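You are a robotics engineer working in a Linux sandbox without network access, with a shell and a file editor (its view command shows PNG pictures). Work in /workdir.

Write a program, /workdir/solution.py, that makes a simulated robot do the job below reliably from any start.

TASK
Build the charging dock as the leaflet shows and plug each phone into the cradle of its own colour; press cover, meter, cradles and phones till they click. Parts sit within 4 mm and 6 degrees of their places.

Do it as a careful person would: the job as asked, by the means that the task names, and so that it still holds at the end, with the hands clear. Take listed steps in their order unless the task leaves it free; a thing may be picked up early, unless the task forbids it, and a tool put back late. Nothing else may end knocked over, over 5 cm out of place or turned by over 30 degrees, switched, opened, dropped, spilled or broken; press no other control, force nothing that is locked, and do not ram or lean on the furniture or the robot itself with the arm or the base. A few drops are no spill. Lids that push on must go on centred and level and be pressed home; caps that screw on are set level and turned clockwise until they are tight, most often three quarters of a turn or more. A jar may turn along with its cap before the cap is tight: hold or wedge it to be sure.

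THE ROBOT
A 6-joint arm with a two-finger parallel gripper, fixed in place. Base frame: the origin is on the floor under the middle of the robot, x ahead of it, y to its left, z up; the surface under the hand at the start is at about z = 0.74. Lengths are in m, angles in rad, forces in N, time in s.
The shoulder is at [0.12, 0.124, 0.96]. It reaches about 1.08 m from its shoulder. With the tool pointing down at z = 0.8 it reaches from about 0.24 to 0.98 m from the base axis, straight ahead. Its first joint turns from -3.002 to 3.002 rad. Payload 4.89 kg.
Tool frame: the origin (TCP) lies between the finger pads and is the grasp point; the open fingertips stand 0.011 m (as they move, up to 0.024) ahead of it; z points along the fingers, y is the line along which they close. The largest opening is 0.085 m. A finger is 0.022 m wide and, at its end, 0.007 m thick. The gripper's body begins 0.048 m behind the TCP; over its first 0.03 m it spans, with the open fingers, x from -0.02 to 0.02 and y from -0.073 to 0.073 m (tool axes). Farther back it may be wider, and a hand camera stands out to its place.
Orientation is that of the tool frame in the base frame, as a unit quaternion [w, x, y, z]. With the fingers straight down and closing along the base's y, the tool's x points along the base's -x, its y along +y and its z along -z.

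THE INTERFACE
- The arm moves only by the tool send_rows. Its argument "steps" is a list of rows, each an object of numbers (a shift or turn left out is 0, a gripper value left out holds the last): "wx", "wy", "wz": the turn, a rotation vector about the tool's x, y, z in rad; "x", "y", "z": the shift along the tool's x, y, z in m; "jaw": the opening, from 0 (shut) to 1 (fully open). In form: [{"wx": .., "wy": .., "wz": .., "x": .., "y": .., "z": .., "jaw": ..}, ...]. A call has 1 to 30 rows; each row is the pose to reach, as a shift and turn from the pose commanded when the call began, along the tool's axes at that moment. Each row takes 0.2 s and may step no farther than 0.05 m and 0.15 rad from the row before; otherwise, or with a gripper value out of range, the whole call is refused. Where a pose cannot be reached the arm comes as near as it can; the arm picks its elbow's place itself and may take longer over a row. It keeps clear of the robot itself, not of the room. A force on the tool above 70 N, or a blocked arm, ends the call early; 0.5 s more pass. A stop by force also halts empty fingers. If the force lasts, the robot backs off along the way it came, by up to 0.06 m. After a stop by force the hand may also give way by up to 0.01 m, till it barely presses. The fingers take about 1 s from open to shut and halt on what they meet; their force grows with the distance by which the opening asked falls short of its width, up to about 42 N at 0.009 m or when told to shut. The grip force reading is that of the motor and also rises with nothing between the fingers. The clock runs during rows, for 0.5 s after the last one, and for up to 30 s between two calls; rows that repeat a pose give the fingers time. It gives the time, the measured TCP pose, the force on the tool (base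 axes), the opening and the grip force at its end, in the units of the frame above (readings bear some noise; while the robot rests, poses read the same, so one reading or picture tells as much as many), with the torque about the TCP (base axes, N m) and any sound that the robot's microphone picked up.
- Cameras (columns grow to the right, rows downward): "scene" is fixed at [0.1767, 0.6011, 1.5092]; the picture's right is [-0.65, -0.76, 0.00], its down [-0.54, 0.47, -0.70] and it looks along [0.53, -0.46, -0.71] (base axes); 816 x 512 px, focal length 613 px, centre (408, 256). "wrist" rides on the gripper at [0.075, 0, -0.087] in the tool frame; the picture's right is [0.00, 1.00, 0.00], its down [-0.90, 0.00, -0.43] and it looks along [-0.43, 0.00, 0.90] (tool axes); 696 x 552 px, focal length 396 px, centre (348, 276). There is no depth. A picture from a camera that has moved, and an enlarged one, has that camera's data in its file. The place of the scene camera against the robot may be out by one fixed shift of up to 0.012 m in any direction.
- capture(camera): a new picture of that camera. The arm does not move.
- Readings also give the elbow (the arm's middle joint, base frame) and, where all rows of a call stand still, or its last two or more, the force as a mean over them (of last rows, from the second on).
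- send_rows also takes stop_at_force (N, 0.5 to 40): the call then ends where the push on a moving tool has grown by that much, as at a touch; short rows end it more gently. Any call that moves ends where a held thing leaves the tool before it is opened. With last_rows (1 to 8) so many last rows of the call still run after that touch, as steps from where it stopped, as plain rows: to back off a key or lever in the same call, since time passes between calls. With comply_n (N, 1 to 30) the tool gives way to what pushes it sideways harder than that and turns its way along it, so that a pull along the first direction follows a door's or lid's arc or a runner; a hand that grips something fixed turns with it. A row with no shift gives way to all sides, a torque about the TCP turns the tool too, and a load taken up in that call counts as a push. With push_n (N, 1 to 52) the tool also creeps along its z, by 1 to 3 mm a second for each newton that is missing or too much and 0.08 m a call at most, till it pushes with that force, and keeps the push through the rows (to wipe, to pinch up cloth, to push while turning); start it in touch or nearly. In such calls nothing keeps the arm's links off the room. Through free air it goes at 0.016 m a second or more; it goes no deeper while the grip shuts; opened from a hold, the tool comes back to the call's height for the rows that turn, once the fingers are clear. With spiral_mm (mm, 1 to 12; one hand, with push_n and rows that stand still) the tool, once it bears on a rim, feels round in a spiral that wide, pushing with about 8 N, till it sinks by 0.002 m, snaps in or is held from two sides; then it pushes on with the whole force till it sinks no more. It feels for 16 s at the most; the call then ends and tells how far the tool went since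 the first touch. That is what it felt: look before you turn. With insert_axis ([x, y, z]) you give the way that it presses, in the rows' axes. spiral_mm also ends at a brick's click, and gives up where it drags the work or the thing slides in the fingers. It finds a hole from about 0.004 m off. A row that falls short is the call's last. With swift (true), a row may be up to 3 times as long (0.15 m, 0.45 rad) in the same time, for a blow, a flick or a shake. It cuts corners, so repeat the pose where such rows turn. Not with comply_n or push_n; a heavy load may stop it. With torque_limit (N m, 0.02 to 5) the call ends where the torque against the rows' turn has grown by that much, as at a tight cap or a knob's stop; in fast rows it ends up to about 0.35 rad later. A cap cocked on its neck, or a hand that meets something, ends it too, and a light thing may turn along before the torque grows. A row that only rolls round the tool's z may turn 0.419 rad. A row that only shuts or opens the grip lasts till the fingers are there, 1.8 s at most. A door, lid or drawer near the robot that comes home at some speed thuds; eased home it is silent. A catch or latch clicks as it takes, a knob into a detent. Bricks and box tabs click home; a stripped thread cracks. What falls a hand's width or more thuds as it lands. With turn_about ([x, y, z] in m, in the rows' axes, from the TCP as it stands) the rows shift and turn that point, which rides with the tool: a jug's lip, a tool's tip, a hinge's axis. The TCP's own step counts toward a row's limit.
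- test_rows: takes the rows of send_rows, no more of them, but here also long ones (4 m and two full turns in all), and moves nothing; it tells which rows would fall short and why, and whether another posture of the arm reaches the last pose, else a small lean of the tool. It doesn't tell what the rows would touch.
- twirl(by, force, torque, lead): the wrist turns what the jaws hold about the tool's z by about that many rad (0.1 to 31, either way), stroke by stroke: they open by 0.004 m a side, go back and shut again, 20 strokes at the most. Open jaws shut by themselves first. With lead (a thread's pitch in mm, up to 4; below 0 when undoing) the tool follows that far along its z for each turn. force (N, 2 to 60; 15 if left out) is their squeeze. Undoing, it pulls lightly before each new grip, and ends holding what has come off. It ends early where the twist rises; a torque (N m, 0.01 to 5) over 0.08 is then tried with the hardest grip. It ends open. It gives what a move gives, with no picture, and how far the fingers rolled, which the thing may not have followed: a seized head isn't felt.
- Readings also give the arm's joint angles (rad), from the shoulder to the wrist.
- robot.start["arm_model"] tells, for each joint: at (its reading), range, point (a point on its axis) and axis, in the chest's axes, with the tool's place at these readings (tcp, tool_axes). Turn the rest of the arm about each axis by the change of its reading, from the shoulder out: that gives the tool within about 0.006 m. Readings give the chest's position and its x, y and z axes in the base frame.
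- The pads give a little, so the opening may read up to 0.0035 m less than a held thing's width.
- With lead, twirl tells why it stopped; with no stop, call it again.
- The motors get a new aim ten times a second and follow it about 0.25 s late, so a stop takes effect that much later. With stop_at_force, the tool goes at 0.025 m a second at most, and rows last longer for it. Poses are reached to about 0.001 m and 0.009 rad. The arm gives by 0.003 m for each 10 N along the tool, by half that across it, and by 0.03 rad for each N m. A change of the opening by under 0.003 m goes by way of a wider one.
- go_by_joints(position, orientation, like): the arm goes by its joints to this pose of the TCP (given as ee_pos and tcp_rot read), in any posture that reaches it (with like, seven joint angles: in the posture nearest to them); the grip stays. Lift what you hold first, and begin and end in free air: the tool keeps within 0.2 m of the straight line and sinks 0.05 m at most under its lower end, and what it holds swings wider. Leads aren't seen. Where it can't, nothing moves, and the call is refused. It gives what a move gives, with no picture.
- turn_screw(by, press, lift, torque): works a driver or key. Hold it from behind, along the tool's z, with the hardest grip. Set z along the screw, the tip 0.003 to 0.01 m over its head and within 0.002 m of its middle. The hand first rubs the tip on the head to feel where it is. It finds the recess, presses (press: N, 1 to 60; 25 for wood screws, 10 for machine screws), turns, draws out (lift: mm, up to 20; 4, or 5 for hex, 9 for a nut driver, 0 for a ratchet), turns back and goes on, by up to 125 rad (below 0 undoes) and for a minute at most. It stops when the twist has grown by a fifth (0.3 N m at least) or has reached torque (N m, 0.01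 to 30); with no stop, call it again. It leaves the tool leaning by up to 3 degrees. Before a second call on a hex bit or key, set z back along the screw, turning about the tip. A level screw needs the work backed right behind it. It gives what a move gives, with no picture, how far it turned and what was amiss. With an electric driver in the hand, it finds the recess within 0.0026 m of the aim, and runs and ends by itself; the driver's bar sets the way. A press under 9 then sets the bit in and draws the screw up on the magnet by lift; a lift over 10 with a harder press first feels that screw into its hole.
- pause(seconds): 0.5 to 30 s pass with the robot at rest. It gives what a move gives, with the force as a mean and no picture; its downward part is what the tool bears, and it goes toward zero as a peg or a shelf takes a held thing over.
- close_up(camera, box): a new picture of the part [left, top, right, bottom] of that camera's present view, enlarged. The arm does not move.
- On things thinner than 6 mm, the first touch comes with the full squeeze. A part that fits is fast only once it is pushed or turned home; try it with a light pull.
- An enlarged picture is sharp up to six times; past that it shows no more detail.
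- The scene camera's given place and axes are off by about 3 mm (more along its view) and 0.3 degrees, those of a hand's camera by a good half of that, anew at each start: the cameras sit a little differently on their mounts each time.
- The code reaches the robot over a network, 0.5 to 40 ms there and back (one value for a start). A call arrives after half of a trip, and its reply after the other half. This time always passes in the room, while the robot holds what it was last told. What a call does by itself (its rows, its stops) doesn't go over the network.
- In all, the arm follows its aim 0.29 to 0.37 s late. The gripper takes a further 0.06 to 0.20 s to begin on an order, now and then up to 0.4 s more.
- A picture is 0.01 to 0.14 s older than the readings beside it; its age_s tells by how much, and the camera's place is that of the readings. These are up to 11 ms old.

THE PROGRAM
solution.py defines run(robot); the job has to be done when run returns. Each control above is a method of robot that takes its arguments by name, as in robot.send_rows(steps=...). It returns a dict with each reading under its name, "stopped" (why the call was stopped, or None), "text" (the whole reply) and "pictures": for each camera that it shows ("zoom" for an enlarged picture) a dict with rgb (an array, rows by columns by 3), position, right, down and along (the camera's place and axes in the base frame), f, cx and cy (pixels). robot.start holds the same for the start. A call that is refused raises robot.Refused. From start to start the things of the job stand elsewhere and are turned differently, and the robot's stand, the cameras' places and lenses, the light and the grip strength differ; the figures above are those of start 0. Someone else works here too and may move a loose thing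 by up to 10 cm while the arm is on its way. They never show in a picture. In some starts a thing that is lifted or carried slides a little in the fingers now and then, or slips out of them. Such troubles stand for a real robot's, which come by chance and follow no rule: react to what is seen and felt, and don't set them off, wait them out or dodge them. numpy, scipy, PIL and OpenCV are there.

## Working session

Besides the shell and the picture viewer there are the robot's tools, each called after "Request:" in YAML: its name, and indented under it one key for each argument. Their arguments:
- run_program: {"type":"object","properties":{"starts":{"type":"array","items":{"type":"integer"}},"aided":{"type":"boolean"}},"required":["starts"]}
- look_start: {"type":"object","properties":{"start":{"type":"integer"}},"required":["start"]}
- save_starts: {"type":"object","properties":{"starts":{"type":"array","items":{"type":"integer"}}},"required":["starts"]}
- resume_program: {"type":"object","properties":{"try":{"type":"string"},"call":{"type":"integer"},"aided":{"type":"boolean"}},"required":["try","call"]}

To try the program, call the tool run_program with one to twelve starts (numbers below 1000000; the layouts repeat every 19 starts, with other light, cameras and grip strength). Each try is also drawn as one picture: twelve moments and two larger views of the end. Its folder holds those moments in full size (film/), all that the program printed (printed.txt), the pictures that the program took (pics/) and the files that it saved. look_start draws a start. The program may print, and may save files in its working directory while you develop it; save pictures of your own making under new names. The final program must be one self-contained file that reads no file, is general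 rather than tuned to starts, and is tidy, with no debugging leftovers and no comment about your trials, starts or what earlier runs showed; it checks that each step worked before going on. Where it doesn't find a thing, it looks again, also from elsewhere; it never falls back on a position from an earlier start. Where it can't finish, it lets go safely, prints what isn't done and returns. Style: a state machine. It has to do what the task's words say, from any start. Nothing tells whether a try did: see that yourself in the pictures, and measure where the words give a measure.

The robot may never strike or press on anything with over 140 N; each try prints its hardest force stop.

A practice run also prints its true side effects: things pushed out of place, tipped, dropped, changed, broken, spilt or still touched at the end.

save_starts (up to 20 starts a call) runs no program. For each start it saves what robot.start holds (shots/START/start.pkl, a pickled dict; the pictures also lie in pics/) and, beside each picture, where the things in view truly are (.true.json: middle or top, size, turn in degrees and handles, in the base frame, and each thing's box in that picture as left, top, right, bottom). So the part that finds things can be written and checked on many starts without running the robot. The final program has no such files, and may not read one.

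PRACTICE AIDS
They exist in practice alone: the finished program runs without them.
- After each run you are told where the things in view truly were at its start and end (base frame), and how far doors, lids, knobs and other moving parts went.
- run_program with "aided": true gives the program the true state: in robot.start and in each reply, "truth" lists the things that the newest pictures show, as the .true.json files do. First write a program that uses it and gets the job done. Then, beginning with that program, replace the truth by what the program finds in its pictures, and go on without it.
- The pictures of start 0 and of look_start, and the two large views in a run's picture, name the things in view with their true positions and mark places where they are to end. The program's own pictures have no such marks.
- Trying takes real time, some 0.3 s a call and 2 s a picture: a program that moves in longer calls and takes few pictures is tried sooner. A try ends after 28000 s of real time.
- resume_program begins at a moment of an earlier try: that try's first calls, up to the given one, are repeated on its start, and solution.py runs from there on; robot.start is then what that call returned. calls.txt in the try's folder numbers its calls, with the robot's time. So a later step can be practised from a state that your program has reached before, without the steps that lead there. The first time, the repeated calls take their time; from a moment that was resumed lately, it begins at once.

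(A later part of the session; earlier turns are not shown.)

```bash
cd /workdir/runs && python - <<'E'
import re,glob,numpy as np
np.set_printoptions(suppress=True,precision=1,linewidth=200)
rows=[]
for f in sorted(glob.glob('02[123]_start*/log.txt')):
    part=None; cm=[]; pop=0; F=None; light=False; firm=False
    for l in open(f):
        m=re.match(r'\[\d+ t=\d+\] (\w+) ?(.*)',l)
        if m:
            st=m.group(1)
            if st=='LOCATE': part=m.group(2).strip()
            if st=='AIM': cm=[]; pop=0; light=False; firm=False; n=0
            if st=='CHECK' and 'phone' in part and light and not firm: rows.append((pop,f[:11],part[:3],F,n,cm[-2],cm[-1]))
        elif l.startswith('  cmd'):
            v=np.array([float(x) for x in re.findall(r'-?\d+\.?\d*',l)]); cm.append(v); n+=1
        elif l.startswith('  asked'): light='ask'; n=0
        elif l.startswith('  light'): light=True; F=float(l.split()[3]); n=0
        elif l.startswith('  grip') and 'yaw' not in l:
            if light=='ask': light=True; F=float(l.split()[3])
            elif light: firm=True
        elif 'pop' in l and '>>' in l: pop=1
for p in (1,0):
    R=[r for r in rows if r[0]==p]; print('pop',p,len(R))
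    for r in R[:(30 if p else 0)]: print(r[1],r[2],r[3],r[4],'before',r[5][3:6],r[5][9:],'after',r[6][3:6],r[6][6:9],r[6][9:])
    A=np.array([np.r_[r[3],r[4],r[5][3:6],r[5][9:],r[6][3:6],r[6][9:]] for r in R]); print(A.mean(0),'\n',A.std(0))
import collections
print(collections.Counter((r[2],r[0]) for r in rows)); print(collections.Counter((r[4],r[0]) for r in rows))
E
```

```text
pop 1 21
021_start54 pur 11.5 1 before [0.3 0.3 3.9] [-0.1 -0.  -0.7] after [-0.3  0.6  1.3] [ 0. -2.  3.] [ 0.4 -0.8  1.4]
022_start48 pur 3.2 3 before [-0.7  1.1  0.3] [-0.2 -0.3  1.9] after [ 0.4  0.6 -1.6] [-2.  3. -2.] [ 0.  -1.9  2.4]
022_start59 blu 3.9 1 before [ 1.8 -0.7  3.9] [ 0.9  0.5 -1.7] after [ 2.1 -0.8  1.6] [ 2. -3.  0.] [-0.6  1.2  2.9]
022_start59 red 2.3 1 before [0.6 0.5 5.5] [-0.8 -0.8 -1.6] after [0.6 0.  2.3] [-3.  0. -2.] [ 0.3 -0.9  2.3]
022_start60 yel 2.0 1 before [ 0.8 -0.4  3.6] [-0.1  0.3 -1.9] after [ 1.6 -0.2  0.2] [1. 2. 3.] [-0.8  0.9  1.5]
022_start63 gre 2.8 1 before [-0.3 -0.5  4.3] [-0.6  1.  -1.5] after [ 0.5 -0.2  2.5] [ 3. -6.  5.] [0.5 1.3 1.8]
022_start64 pur 1.6 1 before [ 0.2 -0.4  5.1] [ 0.1  0.5 -1.4] after [-0.4 -0.8  2. ] [3. 3. 3.] [0.2 1.9 1.8]
023_start65 gre 2.8 1 before [ 0.1 -0.9  5.5] [-0.8 -0.2 -1.8] after [ 0.6 -0.6  2.7] [-2. -1. -4.] [ 1.  -0.6  3. ]
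023_start66 pur 3.7 1 before [0.1 0.8 5.5] [-0.2  0.2 -2. ] after [1.3 0.4 2.6] [5. 0. 3.] [0.7 1.1 4. ]
023_start66 blu 4.4 1 before [-0.1  1.   5.3] [ 0.5  0.2 -1.7] after [-1.1  1.   4.5] [ 3. -2. -2.] [ 0.7 -1.6  5.2]
023_start66 gre 1.8 1 before [0.5 0.6 4.7] [ 0.  -0.2 -1. ] after [0.5 0.4 4.1] [-4. -1.  0.] [ 0.3 -1.6  7.5]
023_start66 yel 3.3 1 before [1.3 0.6 4.6] [-0.1 -0.  -1.9] after [0.5 0.1 1.1] [0. 1. 0.] [ 0.3 -0.2 -0. ]
023_start67 gre 5.7 1 before [-0.3 -0.2  4.1] [-0.5  0.  -1.3] after [-0.6  0.2  1.1] [ 1.  0. -1.] [ 0.9 -0.7 -0.9]
023_start67 yel 5.4 1 before [-0.5 -0.5  4.6] [-0.1  0.5 -1.8] after [-0.1 -0.   1.4] [ 5. -4. -1.] [1.  0.1 0. ]
023_start69 gre 5.9 2 before [ 1.  -0.7  0.5] [-0.3  0.2 -0.6] after [ 0.7 -0.8 -0.7] [ 2. -2. -2.] [-0.3  1.7  1.7]
023_start70 yel 3.1 1 before [-0.8  0.6  4.2] [ 0.4  0.4 -1.5] after [-2.   0.1  1.4] [-1.  4.  1.] [0.9 0.2 0.3]
023_start72 blu 5.9 1 before [-1.  -0.2  3.9] [ 0.6  0.4 -1.8] after [-0.3  0.1  1.2] [-1.  0.  0.] [ 1.9  0.  -0.4]
023_start73 blu 4.0 1 before [0.3 0.7 5.4] [-0.8 -0.3 -1.5] after [-0.3 -0.   3. ] [-1.  3. -2.] [-1.8 -0.4  3. ]
023_start73 yel 4.2 1 before [ 0.2 -0.8  5.7] [-0.3 -0.2 -1.8] after [-1.2 -0.4  3.2] [2. 4. 2.] [-2.1  0.2  3.4]
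023_start74 blu 4.5 1 before [-0.1  0.4  5.3] [-0.3 -0.2 -2. ] after [-0.   0.6  2. ] [-2.  3.  2.] [-0.6 -1.8  3.6]
023_start74 yel 5.1 1 before [-0.1  0.1  3.9] [-0.7  1.2 -1.6] after [1.7 0.3 2.4] [ 2.  1. -2.] [-0.6 -1.3  4.1]
[ 4.1  1.1  0.2  0.1  4.3 -0.2  0.2 -1.4  0.2  0.   1.8  0.1 -0.2  2.3] 
 [2.1 0.5 0.7 0.6 1.4 0.5 0.4 0.8 1.  0.5 1.4 0.9 1.1 2. ]
pop 0 72
[ 3.9  1.7  0.1 -0.   3.3 -0.   0.  -0.7  0.1  0.   1.1  0.1 -0.1  2.6] 
 [1.7 1.2 0.5 0.4 2.3 0.3 0.4 1.5 0.8 0.4 2.  1.1 0.9 1.4]
Counter({('pur', 0): 19, ('red', 0): 15, ('yel', 0): 14, ('gre', 0): 12, ('blu', 0): 12, ('yel', 1): 6, ('blu', 1): 5, ('gre', 1): 5, ('pur', 1): 4, ('red', 1): 1})
Counter({(1, 0): 48, (1, 1): 19, (4, 0): 10, (2, 0): 9, (3, 0): 4, (3, 1): 1, (6, 0): 1, (2, 1): 1})
```

```bash
cd /workdir/runs && head -8 023_start71/log.txt | cut -c1-150; grep -A3 -E "LOCATE divider [12]" 023_start71/log.txt | cut -c1-150; grep "recover div" 023_start71/log.txt
```

```text
[0 t=0] SURVEY 
  cpu 27
[10 t=14] CALIBRATE 
  calib 5 [-0.5 0.4 2.7 -2.3 -1. 0.4] 0.99 [ 640.4 195.1 763.8 1. -0. -1570.1]
[20 t=57] LOCATE power module
  fit m001 d= power module [ 0.8 -0.1 -1. -0.4 0. -0.2] merit 0.98 sup 0.99 seen 0.67
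  grip w 40 yaw -71 roll 0.00 pitch 0.00 at [482.1 201.9 767.8]
[22 t=65] GRASP 
[195 t=264] LOCATE divider 1
  fit m051 d= divider 1 [ 0.5 0.7 0.2 0.8 4.2 -3.5] merit 0.40 sup 0.41 seen 0.46
  grip w 70 yaw -1 roll 0.00 pitch -0.00 at [ 524.1 -125.7 827.2]
[197 t=268] SEARCH 
--
[201 t=273] LOCATE divider 1
  fit m052 d= divider 1 [ 7.1 -0.4 1. -1.2 69. 2.3] merit 0.97 sup 0.99 seen 0.47
  grip w 70 yaw -1 roll 0.00 pitch 0.01 at [ 542.2 -126.8 828.6]
[203 t=276] GRASP 
--
[223 t=300] LOCATE divider 2
  fit m058 d= divider 2 [-7.8 0.3 -0.4 -0.2 1.1 1.9] merit 0.27 sup 0.27 seen 0.46
  grip w 70 yaw -1 roll 0.00 pitch -0.00 at [ 556.1 -126.5 827.3]
[225 t=304] SEARCH 
--
[241 t=325] LOCATE divider 2
  fit m059 d= divider 2 [ -3.2 -2.7 -0.5 -3.2 -20.2 -4.3] merit 0.24 sup 0.24 seen 0.46
  grip w 70 yaw -1 roll 0.00 pitch -0.01 at [ 556.4 -127.2 827. ]
[243 t=333] SEARCH 
--
[247 t=338] LOCATE divider 2
  fit m060 d= divider 2 [ 7.8 1.6 1. 0.2 62.4 6.3] merit 0.97 sup 0.99 seen 0.47
  grip w 70 yaw -1 roll 0.00 pitch 0.00 at [ 573.4 -127.3 828.5]
[249 t=342] LOCATE divider 2
  fit m061 d= divider 2 [ 0.3 0.1 -0.2 -0.8 14.1 2.9] merit 0.98 sup 1.00 seen 0.47
  grip w 70 yaw -1 roll 0.00 pitch 0.02 at [ 573.7 -127.3 828.2]
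[251 t=343] GRASP 
  recover divider 1 True divider rack [ 535.2 -126.2 827.1]
  recover divider 2 False divider rack 
  recover divider 2 False divider rack 
  recover divider 2 True divider rack [ 565.6 -128.7 827. ]
  recover divider 3 True divider rack [ 600.6 -128.2 827.4]
  recover divider 4 True divider rack [ 632.4 -129. 827.4]
  recover divider 5 True divider rack [ 664.5 -129.7 827.6]
  recover divider 6 False divider rack 
  recover divider 6 False divider rack 
  recover divider 6 False divider rack 
  recover divider 6 False divider rack 
  recover divider 6 False divider rack 
  recover divider 6 False divider rack 
  recover divider 6 False divider rack 
  recover divider 6 False divider rack 
```

```bash
cd /workdir/runs && cat > ../dev/pops.py <<'E'
import re,glob,sys,numpy as np,collections
np.set_printoptions(suppress=True,precision=2,linewidth=200)
def load(pat):
  rows=[]
  for f in sorted(glob.glob('/workdir/runs/'+pat+'_start*/log.txt')):
    part=None; cm=[]; pop=0; F=None; light=False; firm=False; var=''
    for l in open(f):
        m=re.match(r'\[\d+ t=\d+\] (\w+) ?(.*)',l)
        if m:
            st=m.group(1)
            if st=='LOCATE': part=m.group(2).strip()
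            if st=='PRESS': var=m.group(2).strip()
            if st=='AIM': cm=[]; pop=0; light=False; firm=False; n=0
            if st=='CHECK' and 'phone' in part and light and not firm and len(cm)>1: rows.append(dict(pop=pop,run=f.split('/')[3],part=part[:3],F=F,n=n,a=cm[-2],b=cm[-1],var=var))
        elif l.startswith('  cmd'):
            v=np.array([float(x) for x in re.findall(r'-?\d+\.?\d*',l)]); cm.append(v); n+=1
        elif l.startswith('  asked'): light='ask'; n=0
        elif l.startswith('  light'): light=True; F=float(l.split()[3]); n=0
        elif l.startswith('  grip') and 'yaw' not in l:
            if light=='ask': light=True; F=float(l.split()[3])
            elif light: firm=True
        elif 'pop' in l and '>>' in l: pop=1
  return rows
if __name__=='__main__':
  rows=load(sys.argv[1])
  tcp=lambda v:np.array([v[3]+v[7]*.135,v[4]-v[6]*.135,v[5]])
  for p in (1,0):
    R=[r for r in rows if r['pop']==p]
    D=np.array([np.r_[tcp(r['b'])-tcp(r['a']),r['b'][6:9]-r['a'][6:9],r['b'][9:],r['b'][:2]-r['a'][:2],r['b'][3:5],r['b'][6:8]] for r in R])
    print(p,len(R),'rms dTCP,drot,F,dcmd,foot,rot',np.sqrt((D**2).mean(0)))
    if p: print(D[:,:9])
E
python ../dev/pops.py '02[123]'
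```

```text
1 21 rms dTCP,drot,F,dcmd,foot,rot [0.63 0.34 2.59 2.21 2.82 2.38 0.94 1.15 3.03 0.07 0.1  1.   0.49 2.54 2.66]
[[-0.33  0.03 -2.6   2.    2.    0.    0.4  -0.8   1.4 ]
 [ 0.83 -0.37 -1.9  -1.   -2.    1.    0.   -1.9   2.4 ]
 [ 0.3  -0.37 -2.3   2.    0.    0.   -0.6   1.2   2.9 ]
 [ 0.   -0.23 -3.2  -2.    0.    0.    0.3  -0.9   2.3 ]
 [ 0.94  0.07 -3.4   1.    1.    0.   -0.8   0.9   1.5 ]
 [-0.15  0.44 -1.8  -1.   -7.   10.    0.5   1.3   1.8 ]
 [-0.33  0.   -3.1  -3.    2.    0.    0.2   1.9   1.8 ]
 [-0.18  0.71 -2.8  -3.   -5.   -3.    1.   -0.6   3.  ]
 [ 1.2  -0.4  -2.9   0.    0.    0.    0.7   1.1   4.  ]
 [-0.46 -0.27 -0.8   2.    4.    2.    0.7  -1.6   5.2 ]
 [ 0.    0.07 -0.6  -2.    0.    0.    0.3  -1.6   7.5 ]
 [-0.8  -0.23 -3.5  -2.    0.    0.    0.3  -0.2  -0.  ]
 [-0.3   0.4  -3.    0.    0.    0.    0.9  -0.7  -0.9 ]
 [ 0.4   0.09 -3.2   3.    0.    0.    1.    0.1   0.  ]
 [-0.57  0.44 -1.2  -4.   -2.    1.   -0.3   1.7   1.7 ]
 [-0.39  0.18 -2.8  -5.    6.    0.    0.9   0.2   0.3 ]
 [ 0.7   0.3  -2.7   0.    0.    0.    1.9   0.   -0.4 ]
 [-0.33 -0.43 -2.4  -2.    2.    0.   -1.8  -0.4   3.  ]
 [-1.13  0.4  -2.5   0.    2.    2.   -2.1   0.2   3.4 ]
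 [ 0.1   0.47 -3.3  -2.    0.    0.   -0.6  -1.8   3.6 ]
 [ 1.26  0.2  -1.5   0.   -4.    0.   -0.6  -1.3   4.1 ]]
0 72 rms dTCP,drot,F,dcmd,foot,rot [0.53 0.35 2.41 2.1  1.79 1.39 1.09 0.93 2.99 0.04 0.07 0.77 0.39 2.35 2.86]
```

```bash
cd /workdir/dev; wc -l src/*.py; cat src/10_geometry.py src/20_shapes.py
```

```text
  106 src/10_geometry.py
  209 src/20_shapes.py
  264 src/30_vision.py
  161 src/40_arm.py
  270 src/50_bench.py
  404 src/60_job.py
 1414 total
"""Builds the charging dock and plugs in the phones.

Every part is found with the wrist camera, gripped, measured again in the hand,
lined up over its seat, felt in and pressed home.  Lengths are in metres.
"""
import itertools
import math
from collections import Counter
from dataclasses import dataclass, field
from enum import Enum, auto
from functools import cached_property, lru_cache, partial

import cv2
import numpy as np
from scipy.ndimage import gaussian_filter1d, uniform_filter1d
from scipy.optimize import linear_sum_assignment
from scipy.spatial.transform import Rotation

MM = 1e-3
DEG = math.pi / 180
UP = np.array([0.0, 0.0, 1.0])
HALF_TURN = np.diag([-1.0, -1.0, 1.0, 1.0])


# ---------------------------------------------------------------- geometry

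def pose(shift=(0, 0, 0), turn=(0, 0, 0)):
    """A 4x4 pose from a shift and a rotation vector."""
    T = np.eye(4)
    T[:3, :3] = cv2.Rodrigues(np.array(turn, float))[0]
    T[:3, 3] = shift
    return T


def upright(x, y, z, yaw):
    return pose((x, y, z), (0, 0, yaw))


def inverse(T):
    out = np.eye(4)
    out[:3, :3] = T[:3, :3].T
    out[:3, 3] = -T[:3, :3].T @ T[:3, 3]
    return out


def apply(T, points):
    return np.asarray(points, float) @ T[:3, :3].T + T[:3, 3]


def shifted(T, shift):
    """The pose moved along the base axes."""
    out = T.copy()
    out[:3, 3] += shift
    return out


def rotvec(T):
    return Rotation.from_matrix(T[:3, :3]).as_rotvec()


def twist(T):
    return np.concatenate([T[:3, 3], rotvec(T)])


def yaw_of(T):
    return math.atan2(T[1, 0], T[0, 0])


def wrap(angle):
    return (angle + math.pi) % (2 * math.pi) - math.pi


def unit(v):
    return v / np.linalg.norm(v, axis=-1, keepdims=True)


class Box:
    """An oriented box, given by a frame and two opposite corners in it."""

    def __init__(self, frame, low, high):
        low, high = np.array(low, float), np.array(high, float)
        self.frame = frame @ pose((low + high) / 2)
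        self.back = inverse(self.frame)
        self.half = np.abs(high - low) / 2

    def local(self, points):
        """The points in the box's axes, one row for each axis."""
        return self.back[:3, :3] @ np.reshape(points, (-1, 3)).T + self.back[:3, 3:]

    def distance(self, points):
        beyond = np.abs(self.local(points)) - self.half[:, None]
        return np.linalg.norm(np.maximum(beyond, 0), axis=0) + np.minimum(beyond.max(0), 0)

    def hides(self, eye, points):
        """Which of the points lie behind the box as seen from the eye."""
        start = self.local(eye)
        ray = self.local(points) - start + 1e-12
        a, b = (-self.half[:, None] - start) / ray, (self.half[:, None] - start) / ray
        enter, leave = np.minimum(a, b).max(0), np.maximum(a, b).min(0)
        return ((enter < leave) & (enter < 0.995) & (leave > 0)).reshape(points.shape[:-1])

    def surface(self, spacing):
        axes = [np.linspace(-h, h, max(2, math.ceil(2 * h / spacing) + 1)) for h in self.half]
        grid = np.stack(np.meshgrid(*axes), -1).reshape(-1, 3)
        return apply(self.frame, grid[(np.abs(grid) > self.half - 1e-9).any(1)])



# ---------------------------------------------------------------- the parts

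@dataclass
class Edges:
    """Points on the straight edges of a thing, with the two faces that meet at each and the number of its line."""
    points: np.ndarray
    tangents: np.ndarray
    faces: np.ndarray
    line: np.ndarray

    @classmethod
    def of(cls, *groups):
        """From groups of lines, each given as its two ends (mm) and the normals of its faces."""
        rows = []
        for k, (a, b, faces) in enumerate(itertools.chain(*groups)):
            span = np.subtract(b, a)
            count = int(np.clip(np.linalg.norm(span) / 3, 3, 20))
            rows += [(point * MM, unit(span), faces, k) for point in np.linspace(a, b, count)]
        return cls(*map(np.array, zip(*rows)))

    def joined(self, other, frame):
        """These edges together with those of a thing that stands at frame."""
        turn = frame[:3, :3].T
        moved = (apply(frame, other.points), other.tangents @ turn, other.faces @ turn, other.line + self.line[-1] + 1)
        return Edges(*map(np.concatenate, zip((self.points, self.tangents, self.faces, self.line), moved)))


def rectangle(x, y, width, length, z=0.0, trim=1.0, on_sides=False):
    """The four sides of a level rectangle (mm), on a top face or at the foot of the walls."""
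    lines = []
    for sign in (1, -1):
        u, v = width / 2, length / 2
        for a, b, wall in (((x - u + trim, y + sign * v, z), (x + u - trim, y + sign * v, z), (0, sign, 0)),
                           ((x + sign * u, y - v + trim, z), (x + sign * u, y + v - trim, z), (sign, 0, 0))):
            lines.append((a, b, (wall, wall) if on_sides else (UP, UP)))
    return lines


def block(width, length, height, trim):
    return rectangle(0, 0, width, length, 0, trim) + rectangle(0, 0, width, length, -height, trim, True)


def plate(thickness, width, height, trim, inset):
    """The edges of an upright plate (mm); its rounded rim shows them a little inside its size."""
    lines = []
    for side in (1, -1):
        x, v, face = side * thickness / 2, width / 2 - inset, (side, 0, 0)
        lines.append(((x, trim - v, -inset), (x, v - trim, -inset), (face, UP)))
        lines.append(((x, trim - v, inset - height), (x, v - trim, inset - height), (face, face)))
        for end in (1, -1):
            lines.append(((x, end * v, -trim), (x, end * v, trim - height), (face, (0, end, 0))))
    return lines


class Marks:
    """Points (mm) of a thing that show a tone, or must not, while one face looks at the camera and another doesn't."""

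    def __init__(self, tone, points, face=UP, averted=(0, 0, 0), wanted=True):
        self.tone, self.wanted = tone, wanted
        self.points = np.array(points, float) * MM
        self.face, self.averted = (np.broadcast_to(np.array(n, float), self.points.shape) for n in (face, averted))


def dots(xs, ys, zs=(0,)):
    return list(itertools.product(xs, ys, zs))


def walls(tone, size):
    """Marks halfway up the four walls of a block."""
    half, normals = np.array(size) / 2, np.array([(1, 0, 0), (-1, 0, 0), (0, 1, 0), (0, -1, 0)])
    rows = [((normal + share * np.cross(normal, UP) - UP) * half, normal) for normal in normals for share in (-0.4, 0.4)]
    return Marks(tone, *zip(*rows))


def halo(tone, size, gap):
    """Marks just outside a block's silhouette, where its own tone must have ended."""
    half, axes, rows = np.array(size) / 2, np.eye(3), []
    for i, j, k in itertools.permutations(range(3)):
        for a, b in itertools.product((1, -1), repeat=2):
            for share in np.linspace(-0.6, 0.6, 1 + math.ceil(size[k] / 50)):
                edge = (a * axes[i] + b * axes[j] + share * axes[k] - UP) * half
                rows.append((edge + gap * (0.5 * a * axes[i] + b * axes[j]), a * axes[i], b * axes[j]))
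    return Marks(tone, *zip(*rows), wanted=False)


@dataclass(eq=False)
class Kind:
    """A kind of thing.  Its frame lies in the middle of its top face; its front is at -y."""
    size: np.ndarray
    edges: Edges
    marks: list
    symmetric: bool = False
    grip_depth: float = 0.0
    sink: float = 0.0
    hover: float = 52 * MM
    play: float = 1.2 * MM
    clicks: bool = False
    least_merit: float = 0.6

    @property
    def height(self):
        return self.size[2]

    def box(self, frame, margin=0.0):
        u, v = self.size[:2] / 2 + margin
        return Box(frame, (-u, -v, -self.height), (u, v, margin))


def mm(*lengths):
    return np.array(lengths) * MM


OWN = None
COLOURS = ("purple", "blue", "green", "yellow", "red")
BAY_X = [49 - 42 * i for i in range(5)]
SLOT_X = [70 - 42 * i for i in range(6)]
MODULE_X = 118
TAB_Y = -50.5

DOCK = Kind(
    mm(305, 116, 22),
    Edges.of(rectangle(0, 0, 305, 116, trim=9), rectangle(MODULE_X, 0, 41, 57),
             *[rectangle(x, 0, 22.8, 84.8) for x in BAY_X],
             *[rectangle(x, TAB_Y, 22, 9, 0.45) for x in BAY_X],
             *[rectangle(x, 0, 4.9, 70.9) for x in SLOT_X]),
    [Marks(colour, dots((x, x - 6, x + 6), [TAB_Y])) for colour, x in zip(COLOURS, BAY_X)])
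MODULE = Kind(
    mm(40, 56, 28),
    Edges.of(rectangle(0, 0, 40, 56, -0.7, 4), rectangle(0, 0, 40, 56, -27.3, 4, True),
             rectangle(0, -16.1, 28.9, 9.4, 0.1)),
    [Marks("yellow", dots((0, -6, 6, -11, 11), (-16, -14, -18))),
     Marks("pale", dots((-16, -8, 0, 8, 16), (-7, 24)) + dots((-17, 17), (3, 13))),
     Marks("yellow", dots((-18, 18), [-16]) + dots((-10, 0, 10), (-25, -8)), wanted=False)],
    grip_depth=13 * MM, sink=10 * MM)
COVER = Kind(
    mm(48, 64, 28),
    Edges.of(block(48, 64, 28, 6), rectangle(0, 0, 31, 45), rectangle(0, -27.2, 30, 5, 0.6)),
    [Marks("orange", dots((0, -6, 6, -12, 12), [-27.2])),
     Marks("pale", dots((-20, 20), (-18, -6, 6, 18)) + dots((-12, 0, 12), [27])),
     Marks("orange", dots((-20, 20), [-25]) + dots((-10, 0, 10), (-36, -18)), wanted=False)],
    grip_depth=18 * MM, sink=18 * MM, clicks=True)
METER = Kind(
    mm(30, 44, 16),
    Edges.of(rectangle(0, 0, 29.8, 43.4, -0.7, 4), rectangle(0, 0, 29.8, 43.4, -15.3, 4, True),
             rectangle(0, 6.15, 23.7, 22, 0.3)),
    [Marks("red", dots((0, -1.5, 1.5), [-12.7]) + dots([0], (-11.2, -14.2))),
     Marks("red", dots((-8, 8), (-17, -9)) + dots([0], (-21, -5)), wanted=False),
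     Marks("pale", dots((-8, 0, 8), (-2, 6.3, 14.5))), walls("dark", (30, 44, 16))],
    grip_depth=6.5 * MM, sink=7.5 * MM, clicks=True)
CRADLE = Kind(
    mm(22, 84, 28),
    Edges.of(block(22, 84, 28, 3), rectangle(0, 0, 10, 73.6)),
    [Marks(OWN, dots((8, -8), (0, -19, 19, -38, 38))), halo(OWN, (22, 84, 28), 5)],
    symmetric=True, grip_depth=15 * MM, sink=6 * MM, clicks=True)
DIVIDER = Kind(
    mm(4, 70, 80),
    Edges.of(plate(4, 70, 80, 9, 0.3)),
    [Marks("pale", dots([0], (0, -12, 12, -24, 24), [-1]))],
    symmetric=True, grip_depth=26 * MM, sink=14 * MM)
PHONE = Kind(
    mm(8.4, 72, 148),
    Edges.of(plate(7.8, 72, 148, 11, 1.2)),
    [Marks(OWN, dots([0], (0, -12, 12, -24, 24), [-1])),
     Marks(OWN, dots([4], (10, 18, 26), (-12, -20, -28)), face=(1, 0, 0)),
     Marks(OWN, dots([-4], (-10, -18, -26), (-12, -20, -28)), face=(-1, 0, 0), wanted=False)],
    grip_depth=30 * MM, sink=20 * MM, hover=100 * MM, play=2.5 * MM, clicks=True, least_merit=0.5)


def rack(length, width, height):
    rim = dots(np.linspace(-0.46, 0.46, 9) * length, (4 - width / 2, width / 2 - 4))
    ends = dots((5 - length / 2, length / 2 - 5), np.linspace(-0.3, 0.3, 4) * width)
    marks = [Marks("olive", rim + ends), halo("olive", (length, width, height), 5)]
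    return Kind(mm(length, width, height), Edges.of(block(length, width, height, 10)), marks, symmetric=True)


DIVIDER_RACK = rack(188.5, 88.4, 22)
DIVIDER_SLOTS = [pose(mm(32 * (i - 2.5), 0, 63)) for i in range(6)]
PHONE_RACK = rack(210, 94, 35)
PHONE_SLOTS = [pose(mm(40 * (i - 2), 0, 119)) for i in range(5)]


class LeaningBoard(Kind):
    """The leaflet's board.  Its frame lies over its foot, as high as its top; it leans toward +x."""
    LEAN = 30 * DEG

    @classmethod
    def spot(cls, right, up):
        """A point of the sheet (mm), counted from the middle of its lower edge."""
        return up * math.sin(cls.LEAN), -right, (up - 333) * math.cos(cls.LEAN)

    def box(self, frame, margin=0.0):
        sheet = frame @ pose((0, 0, -self.height), (0, self.LEAN, 0))
        return Box(sheet, (-margin, -0.212 - margin, 0), (0.015, 0.212 + margin, 0.335))


def leaflet():
    spot, faces = LeaningBoard.spot, (UP, UP)
    rows = [(-201, 201, 7), (-201, 201, 95), (-201, 201, 183), (79, 190, 25), (79, 190, 71)]
    columns = [(-201.5, 8, 182), (-67.2, 8, 182), (67.2, 8, 182), (201.5, 8, 182), (74, 30, 66), (195, 30, 66)]
    edges = Edges.of([(spot(a, up), spot(b, up), faces) for a, b, up in rows],
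                     [(spot(right, a), spot(right, b), faces) for right, a, b in columns])
    bars = [Marks(colour, [spot(88 + 17.5 * i, up) for up in (48, 39, 57)]) for i, colour in enumerate(COLOURS[:0:-1])]
    paper = Marks("pale", [spot(right, up) for right in (-190, -75, -60, 60, 190) for up in (16, 81)])
    return LeaningBoard(mm(167, 420, 288), edges, [*bars, paper], least_merit=0.4)


BOARD = leaflet()
```

```bash
cd /workdir/dev; cat src/30_vision.py src/40_arm.py
```

```text
# ---------------------------------------------------------------- seeing

TABLE_Z = 0.741
CAMERA_LEAN = math.atan2(75, 157)
MOUNT = pose((0.07508, 0, -0.08724), (0, -CAMERA_LEAN, 0)) @ pose(turn=(0, 0, math.pi / 2))


def fingertip(opening):
    """How far the fingertips stand ahead of the TCP: they swing on an arc."""
    return min(0.024, math.sqrt(0.05715 ** 2 - (opening / 2 - 0.0049) ** 2) - 0.0320)


def hand_boxes(tool, opening):
    """The gripper with its camera, fingers first."""
    tip, pad = fingertip(opening), opening / 2
    boxes = []
    for s in (1, -1):
        boxes += [Box(tool, (-0.011, s * pad, tip - 0.007), (0.011, s * (pad + 0.007), tip)),
                  Box(tool, (-0.011, s * pad, tip - 0.042), (0.011, s * (pad + 0.014), tip - 0.007)),
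                  Box(tool, (-0.018, s * pad, tip - 0.060), (0.018, s * (pad + 0.031), tip - 0.041)),
                  Box(tool, (-0.018, s * 0.010, tip - 0.078), (0.018, s * (0.054 + 0.45 * pad), tip - 0.060))]
    return boxes + [Box(tool, (-0.020, -0.068, -0.095), (0.020, 0.068, -0.054)),
                    Box(tool, (-0.038, -0.038, -0.200), (0.038, 0.038, -0.090)),
                    Box(tool, (-0.054, -0.019, -0.120), (-0.030, 0.019, -0.078)),
                    Box(tool, (0.060, -0.014, -0.120), (0.097, 0.014, -0.078))]


# The hues (degrees) of the coloured tones.
HUES = {"red": (-25, 15), "orange": (5, 42), "yellow": (33, 70), "olive": (50, 85),
        "green": (105, 170), "blue": (200, 242), "purple": (250, 305)}


def white_of(views):
    """The colour in which the camera shows light, neutral things."""
    pixels = np.vstack([view.rgb[::4, ::4].reshape(-1, 3) for view in views])
    most, least = pixels.max(1), pixels.min(1)
    neutral = (most - least < 0.22 * most) & (most < 250)
    white = np.median(pixels[neutral & (most >= np.median(most[neutral]))], axis=0)
    return white / white.mean() * np.percentile(most, 90)


class View:
    """A picture with the place of its camera.

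    Of a held thing there may be several layers, taken over different ground; only edges that all of them have count.
    """

    def __init__(self, picture, camera, blinds=(), white=(200, 200, 200)):
        self.rgb = picture["rgb"].astype(np.float32)
        self.layers = [self.rgb]
        self.white = white
        self.focal = picture["f"]
        self.centre = np.array([picture["cx"], picture["cy"]]) - 0.5
        self.camera = camera
        self.blinds = list(blinds)

    @property
    def eye(self):
        return self.camera[:3, 3]

    def project(self, points):
        local = apply(inverse(self.camera), points)
        return self.centre + self.focal * local[..., :2] / np.maximum(local[..., 2:], 1e-3)

    def on_plane(self, pixels, z):
        """Where the rays through the pixels meet the level plane at height z."""
        flat = (np.asarray(pixels, float) - self.centre) / self.focal
        rays = np.concatenate([flat, np.ones_like(flat[..., :1])], -1) @ self.camera[:3, :3].T
        return self.eye + rays * ((z - self.eye[2]) / np.minimum(rays[..., 2:], -1e-3))

    def shows(self, points, blinds=(), border=4):
        pixels = self.project(points)
        seen = ((pixels > border) & (pixels < np.array(self.rgb.shape[1::-1]) - border)).all(-1)
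        for box in (*self.blinds, *blinds):
            seen &= ~box.hides(self.eye, points)
        return seen

    @staticmethod
    def sample(pixels, image):
        values = cv2.remap(image, np.asarray(pixels, np.float32), None, cv2.INTER_LINEAR, None, cv2.BORDER_REPLICATE)
        return values.reshape(pixels.shape[:-1] + values.shape[2:])

    @cached_property
    def tones(self):
        """Masks of the tones.  A colour counts where it is about as strong as anywhere nearby."""
        smooth = cv2.GaussianBlur(self.rgb, (3, 3), 0.6) / np.float32(self.white)
        hue, saturation, value = cv2.split(cv2.cvtColor(smooth, cv2.COLOR_RGB2HSV))
        side = 2 * round(0.010 * self.focal / (self.eye[2] - TABLE_Z)) + 1
        window = cv2.getStructuringElement(cv2.MORPH_RECT, (side, side))
        masks = {"pale": (saturation < 0.22) & (value > 0.55), "dark": value < 0.42}
        for name, (low, high) in HUES.items():
            chroma = saturation * value * ((hue - low) % 360 < high - low)
            masks[name] = chroma > np.maximum(0.11, 0.5 * cv2.dilate(chroma, window))
            masks[name, "border"] = masks[name] & (chroma > 2 * cv2.erode(chroma, window))
        return {name: mask.astype(np.float32) for name, mask in masks.items()}

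    def count_marks(self, marks, colour, frames, blinds=None):
        """For each of the poses, how many of the marks look right and how many are in sight."""
        local = (inverse(self.camera)[:3] @ frames).astype(np.float32)
        eye = -np.einsum("nij,ni->nj", local[:, :, :3], local[:, :, 3])
        face, averted = (eye @ n.T - (marks.points * n).sum(1) for n in (marks.face, marks.averted))
        seen = (face > 0.01) & (averted < 0.01)
        if blinds is not None:
            seen &= self.shows(marks.points @ frames[:, :3, :3].transpose(0, 2, 1) + frames[:, None, :3, 3], blinds)
        x, y, depth = (local[:, k, :3] @ np.float32(marks.points.T) + local[:, k, 3:] for k in range(3))
        pixels = np.dstack([self.focal * x / depth + self.centre[0], self.focal * y / depth + self.centre[1]])
        tone = self.sample(pixels, self.tones[marks.tone or colour])
        return ((tone if marks.wanted else 1 - tone) * seen).sum(1), seen.sum(1)

    def outline(self, edges, frame, blinds=()):
        """The visible edge points: their indices, pixels and normals in the picture."""
        sight = unit(apply(inverse(frame), self.eye) - edges.points)
        points = apply(frame, edges.points)
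        facing = np.einsum("nfk,nk->nf", edges.faces, sight).max(1) > 0.03
        index = np.flatnonzero(facing & self.shows(points, blinds))
        pixels = self.project(points[index])
        along = unit(self.project(points[index] + 1e-4 * edges.tangents[index] @ frame[:3, :3].T) - pixels)
        return index, pixels, along[:, ::-1] * (-1, 1)

    def leverage(self, points, frame, normals):
        """Pixels by which points move along their normals per twist of the thing, then of the camera."""
        to_camera = inverse(self.camera) @ frame
        local = apply(to_camera, points)
        depthwise = -(normals * local[:, :2]).sum(1) / local[:, 2]
        pull = np.column_stack([normals, depthwise]) * self.focal / local[:, 2:]
        own = pull @ to_camera[:3, :3]
        return np.hstack([own, np.cross(points, own), -pull, -np.cross(local, pull)])

    def contrast(self, pixels, normals, steps):
        """How strong an edge the picture has at the steps along each normal."""
        grid = pixels[:, None] + steps[:, None] * normals[:, None]
        along = normals[:, None, ::-1] * (1, -1)
        strengths = []
        for layer in self.layers:
            profile = sum(self.sample(grid + k * along, layer) for k in (-2, -1, 0, 1, 2)) / 5
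            level = gaussian_filter1d(profile.mean(2), 4, axis=1) + 60
            strengths.append(np.linalg.norm(gaussian_filter1d(profile, 1.5, axis=1, order=1), axis=2) / level)
        return np.min(strengths, axis=0)

    def find_edges(self, pixels, normals, lines, reach):
        """For each point, the offset along its normal to the picture's edge, and that edge's strength."""
        steps = np.arange(-reach - 3, reach + 3.1, 0.5)
        strength = self.contrast(pixels, normals, steps)
        merit = np.sqrt(strength)
        for line in np.unique(lines):
            merit[lines == line] += uniform_filter1d(merit[lines == line], 5, axis=0)
        peak = (strength >= np.roll(strength, 1, 1)) & (strength >= np.roll(strength, -1, 1)) & (abs(steps) <= reach)
        merit *= peak * np.exp(-0.5 * (steps / reach) ** 2)
        rows, best = np.arange(len(pixels)), np.clip(merit.argmax(1), 1, len(steps) - 2)
        before, top, after = (strength[rows, best + k] for k in (-1, 0, 1))
        offset = steps[best] + 0.25 * (before - after) / np.minimum(before - 2 * top + after, -1e-9)
        return offset, peak[rows, best] * top


@dataclass
class Fit:
    """A thing's pose, the share of its edge points that lie on edges, and the share that is in sight."""
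    frame: np.ndarray
    support: float = 0.0
    seen: float = 0.0
    mount: np.ndarray = field(default_factory=lambda: np.eye(4))


def rough_fit(views, edges, frame, slack, blinds, judge):
    """Tries many poses within the slack and keeps the one whose edges show best and which the judge likes."""
    spread = np.random.default_rng(0).normal(size=(4000, 6)) * np.linspace(0, 1, 4000)[:, None] ** 0.25
    for share in (1, 0.5, 0.25):
        trials = spread * slack * share
        score = np.zeros(len(trials))
        for view in views:
            index, pixels, normals = view.outline(edges, frame, blinds)
            if len(index) >= 5:
                moves = view.leverage(edges.points[index], frame, normals)[:, :6] @ trials.T
                reach = min(150, 3 * moves.std() + 3)
                strength = view.contrast(pixels, normals, np.arange(-reach, reach, 0.5))
                merit = gaussian_filter1d(strength / (strength + 0.02), reach / 20, axis=1)
                at = np.clip(2 * (moves + reach) + 0.5, 0, merit.shape[1] - 1).astype(int)
                score += np.take_along_axis(merit, at, 1).sum(0)
        score *= 1 - 0.01 * ((share * spread) ** 2).sum(1)
        best = np.argsort(-score)[:300]
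        frames = np.array([frame @ pose(trial[:3], trial[3:]) for trial in trials[best]])
        frame = frames[np.argmax(score[best] * (1 + judge(frames)))]
    return frame


def fit_edges(views, edges, guess, slack, blinds, judge=lambda frames: 0, mount_slack=0.0):
    """Moves a thing's pose till its edges lie on those in the pictures.

    slack tells how far the guess is trusted (three shifts, three turns, in the thing's axes).
    With mount_slack the camera's seat on the hand is fitted as well and the views are corrected.
    """
    stiffness = 1 / np.concatenate([slack, np.full(6, mount_slack + 1e-9)]) ** 2
    fit = Fit(rough_fit(views, edges, guess, np.array(slack), blinds, judge))
    for reach in np.array([1, 0.7, 0.45, 0.3, 0.2, 0, 0]) * (2 * MM + mount_slack):
        rows, misses, weights, widths = [], [], [], []
        for view in views:
            index, pixels, normals = view.outline(edges, fit.frame, blinds)
            if len(index) >= 5:
                rows.append(view.leverage(edges.points[index], fit.frame, normals))
                width = max(2.5, reach * np.median(np.linalg.norm(rows[-1][:, :3], axis=1)))
                offset, strength = view.find_edges(pixels, normals, edges.line[index], width)
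                misses.append(offset)
                weights.append(np.clip((strength - 0.004) / 0.012, 0, 1))
                widths.append(np.full(len(index), width))
        if not rows:
            return Fit(guess)
        J, miss, weight, width = np.vstack(rows), *map(np.concatenate, (misses, weights, widths))
        drift = np.concatenate([twist(inverse(guess) @ fit.frame), twist(fit.mount)])
        step = np.zeros(12)
        for softness in (1, 0.5, 0.25, 0.2):
            w = weight / (1 + ((miss - J @ step) / (softness * width)) ** 2) ** 2 / (0.5 * width) ** 2
            step = np.linalg.solve((J.T * w) @ J + np.diag(stiffness), (J.T * w) @ miss - stiffness * drift)
        fit.frame = fit.frame @ pose(step[:3], step[3:6])
        if mount_slack:
            fit.mount = fit.mount @ pose(step[6:9], step[9:])
            for view in views:
                view.camera = view.camera @ pose(step[6:9], step[9:])
        fit.support = float(np.mean(weight * (np.abs(miss - J @ step) < 1.3)))
        fit.seen = len(miss) / len(edges.points) / len(views)
    return fit


def likeness(views, kind, colour, frames, blinds=()):
    """For each of the poses, how well the colours in the pictures match the thing's marks (0 to 1).

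    Glare can blank a glossy face in some of the pictures, so those that agree count for more.
    """
    shares = []
    for marks in kind.marks:
        right, seen = np.stack([view.count_marks(marks, colour, frames, blinds) for view in views], axis=1)
        trust = 0.2 + right / np.maximum(seen, 1)
        share = (trust * right).sum(0) / np.maximum((trust * seen).sum(0), 1e-9)
        shares.append((share * seen.sum(0) + 0.4) / (seen.sum(0) + 0.5))
    return np.sqrt(np.mean(shares, axis=0) * np.min(shares, axis=0))


def sightings(view, kind, colour, rest, blinds, limit=4):
    """The likeliest poses of a thing in one picture; rest is its pose when it stands at the origin."""
    anchor, grain = kind.marks[0].points[0], max(2.5 * MM, kind.size.max() / 70)
    height = apply(rest, anchor)[2]
    pixels = np.argwhere(view.tones[kind.marks[0].tone or colour, "border"])[:, ::-1]
    seeds = np.unique(np.round(view.on_plane(pixels, height)[:, :2] / grain), axis=0) * grain
    seeds = np.column_stack([seeds, np.full(len(seeds), height)])
    near = np.hypot(seeds[:, 0], seeds[:, 1]) < (1.25 if kind is BOARD else 1.08)
    seeds = seeds[(seeds[:, 0] > 0.2) & near & view.shows(seeds, blinds)]
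    frames, merits = [], []
    for yaw in np.arange(0, math.pi if kind.symmetric else 2 * math.pi, 2 * grain / kind.size.max()):
        turned = upright(0, 0, 0, yaw) @ rest
        tried = np.tile(turned, (len(seeds), 1, 1))
        tried[:, :3, 3] += seeds - apply(turned, anchor)
        merit = np.ones(len(tried))
        for marks in kind.marks:
            if len(tried):
                right, seen = view.count_marks(marks, colour, tried)
                share = (right + 0.25) / (seen + 0.5)
                tried, merit = tried[share > 0.55], (merit * share)[share > 0.55]
        frames.append(tried)
        merits.append(merit)
    frames, best = np.concatenate(frames)[np.argsort(-np.concatenate(merits))], []
    while len(frames) and len(best) < limit:
        best.append(frames[0])
        frames = frames[np.linalg.norm(frames[:, :3, 3] - frames[0, :3, 3], axis=1) > kind.size[:2].min() / 3]
    return best

# ---------------------------------------------------------------- moving

HAND_DOWN = np.diag([-1.0, 1.0, -1.0, 1.0])
FULL_OPENING = 0.085
SHORTFALL = "out of reach, approached as far as the arm can"


def hand_pose(position, yaw, pitch=0.0):
    """Fingers down; at yaw 0 the camera is on the robot's side.  Pitch turns the camera's gaze downward."""
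    return upright(*position, yaw) @ HAND_DOWN @ pose(turn=(0, pitch, 0))


def split_turn(tool):
    """The hand's orientation as a yaw and, in the axes turned by it, a lean about a level axis."""
    x, y, z, w = Rotation.from_matrix((tool @ HAND_DOWN)[:3, :3]).as_quat()
    yaw = wrap(2 * math.atan2(z, w))
    return yaw, rotvec(pose(turn=(0, 0, -yaw)) @ tool @ HAND_DOWN)


class Kinematics:
    """Closed-form reach of the arm in its elbow-up posture."""
    WRIST_LIMIT = 2.95

    def __init__(self, start):
        model = start["arm_model"]
        points, across = np.array(model["point"]), np.array(model["axis"][1])
        flat = points - np.outer((points - points[0]) @ across, across)
        self.origin = points[0] + start["chest position"]
        self.upper, self.fore = np.linalg.norm(flat[3] - flat[1]), np.linalg.norm(flat[4] - flat[3])
        self.knuckle = np.linalg.norm(np.cross(points[6] - points[5], model["axis"][6]))
        self.sideways = (points[5] - points[0]) @ across
        self.hand = np.linalg.norm(np.cross(np.array(model["tcp"]) - points[5], model["axis"][5]))

    def wrist_joints(self, tool):
        """The first joint's angle and the places of the three wrist joints, from the hand inward."""
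        wrist = tool[:3, 3] - self.hand * tool[:3, 2]
        x, y, _ = wrist - self.origin
        first = math.atan2(y, x) - math.asin(min(1, self.sideways / math.hypot(x, y)))
        across = np.array([-math.sin(first), math.cos(first), 0])
        middle = wrist - self.knuckle * unit(np.cross(tool[:3, 2], across))
        return first, wrist, middle, middle - self.sideways * across

    def solve(self, tool):
        """The first joint, the elbow's bend (zero beyond reach) and the last joint."""
        first, wrist, middle, inner = self.wrist_joints(tool)
        cosine = (math.dist(inner, self.origin) ** 2 - self.upper ** 2 - self.fore ** 2) / (2 * self.upper * self.fore)
        x, y, _ = (wrist - middle) @ tool[:3, :3]
        return first, math.acos(np.clip(cosine, -1, 1)), math.atan2(y, -x)

    def reaches(self, tool, bend=0.2):
        _, elbow, last = self.solve(tool)
        return bend < elbow < 2.7 and abs(last) < self.WRIST_LIMIT

    def links(self, tool):
        """Points along the middle of the wrist and the forearm."""
        _, wrist, middle, inner = self.wrist_joints(tool)
        toward = unit(inner - self.origin)
        span = math.dist(inner, self.origin)
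        along = (span ** 2 + self.upper ** 2 - self.fore ** 2) / (2 * span)
        rise = math.sqrt(max(0, self.upper ** 2 - along ** 2))
        elbow = self.origin + along * toward + rise * unit(UP - toward[2] * toward)
        return np.vstack([np.linspace(a, b, 10) for a, b in itertools.pairwise((wrist, middle, inner, elbow))])

    def line(self, start, goal, stride, turn=0.13):
        """Poses from start to goal; the wrist turns the way that its joint allows."""
        (yaw_a, lean_a), (yaw_b, lean_b) = split_turn(start), split_turn(goal)
        (first_a, _, last_a), (first_b, _, last_b) = self.solve(start), self.solve(goal)
        swing = (first_b - last_b) - (first_a - last_a)
        swing += wrap(yaw_b - yaw_a - swing)
        shift = goal[:3, 3] - start[:3, 3]
        angle = math.hypot(swing, np.linalg.norm(lean_b - lean_a))
        count = max(1, math.ceil(max(np.linalg.norm(shift) / stride, angle / turn)))
        return [upright(*start[:3, 3] + s * shift, yaw_a + s * swing) @ pose(turn=lean_a + s * (lean_b - lean_a))
                @ HAND_DOWN for s in np.arange(1, count + 1) / count]


class Arm:
    """Sends the hand to poses in the base frame and takes pictures with its camera."""

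    def __init__(self, robot):
        self.robot = robot
        self.kinematics = Kinematics(robot.start)
        self.mount = MOUNT
        self.camera_offsets = []
        self.white = None
        self.sounds = Counter()
        self.read(robot.start)
        self.aim = self.tool

    def read(self, reply):
        w, x, y, z = reply["tcp_rot"]
        self.tool = pose(reply["ee_pos"], Rotation.from_quat([x, y, z, w]).as_rotvec())
        self.opening, self.squeeze = reply["grip_width"], reply["gripper_force"]
        self.force = np.array(reply.get("mean force", reply["wrist_force"]))
        self.halted = bool(reply["stopped"]) or SHORTFALL in reply
        self.sounds.update({sound: str(reply.get("heard")).count(sound) for sound in ("snap", "pop")})

    def send(self, poses, opening=None, **options):
        """Runs through the poses; True if nothing ended the move early."""
        while poses:
            batch, poses = poses[:30], poses[30:]
            rows = [dict(zip(("x", "y", "z", "wx", "wy", "wz"), map(float, twist(inverse(self.aim) @ T))))
                    for T in batch]
            if opening is not None:
                for row in rows:
                    row["jaw"] = float(np.clip(opening / FULL_OPENING, 0, 1))
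            try:
                self.read(self.robot.send_rows(steps=rows, **options))
            except self.robot.Refused:
                return False
            self.aim = self.tool if self.halted else batch[-1]
            if self.halted:
                return False
        return True

    def move(self, *goals, opening=None, stride=0.04, rest=0, **options):
        """Straight lines through the goals, halting at each; rest adds rows at the last one."""
        poses = []
        for goal in goals:
            poses += poses[-1:] + self.kinematics.line(poses[-1] if poses else self.aim, goal, stride)
        return self.send(poses + poses[-1:] * rest, opening, **options)

    def set_opening(self, opening):
        self.send([self.aim], opening)

    def ease_grip(self, width, squeeze):
        """Lessens the full squeeze on a thing of that width; it grows in step with the opening that is missing."""
        self.set_opening(width - 0.5 * MM - 9 * MM * squeeze / max(self.squeeze, squeeze))

    def window(self, points):
        """The part of the wrist camera's view that holds the points."""
        whole = View(self.robot.start["pictures"]["wrist"], self.tool @ self.mount)
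        size = np.array(whole.rgb.shape[1::-1], float)
        pixels = whole.project(points)
        low, high = np.clip(pixels.min(0), 0, size), np.clip(pixels.max(0), 0, size)
        span = size * np.clip(((high - low) / size).max(), 1 / 5, 1)
        corner = np.clip((low + high - span) / 2, 0, size - span)
        return [int(v) for v in (*corner, *(corner + span))]

    def look(self, window=None):
        """A wrist picture, whole or enlarged."""
        if window is None:
            picture = self.robot.capture(camera="wrist")["pictures"]["wrist"]
        else:
            picture = self.robot.close_up(camera="wrist", box=window)["pictures"]["zoom"]
        # The camera's stated axes have more digits than the tool's, but a fixed offset against them.
        stated = stated_camera(picture)
        nominal = self.tool @ MOUNT
        self.camera_offsets.append(np.concatenate([stated[:3, 3] - nominal[:3, 3], rotvec(stated @ inverse(nominal))]))
        offset = np.mean(self.camera_offsets, axis=0)
        camera = pose(turn=-offset[3:]) @ stated
        camera[:3, 3] = (stated[:3, 3] - offset[:3] + nominal[:3, 3]) / 2
        self.tool = camera @ inverse(MOUNT)
        return View(picture, self.tool @ self.mount, hand_boxes(self.tool, self.opening)[:9], self.white)


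def stated_camera(picture):
    axes = np.column_stack([picture["right"], picture["down"], picture["along"]])
    return pose(picture["position"], Rotation.from_matrix(axes).as_rotvec())
```

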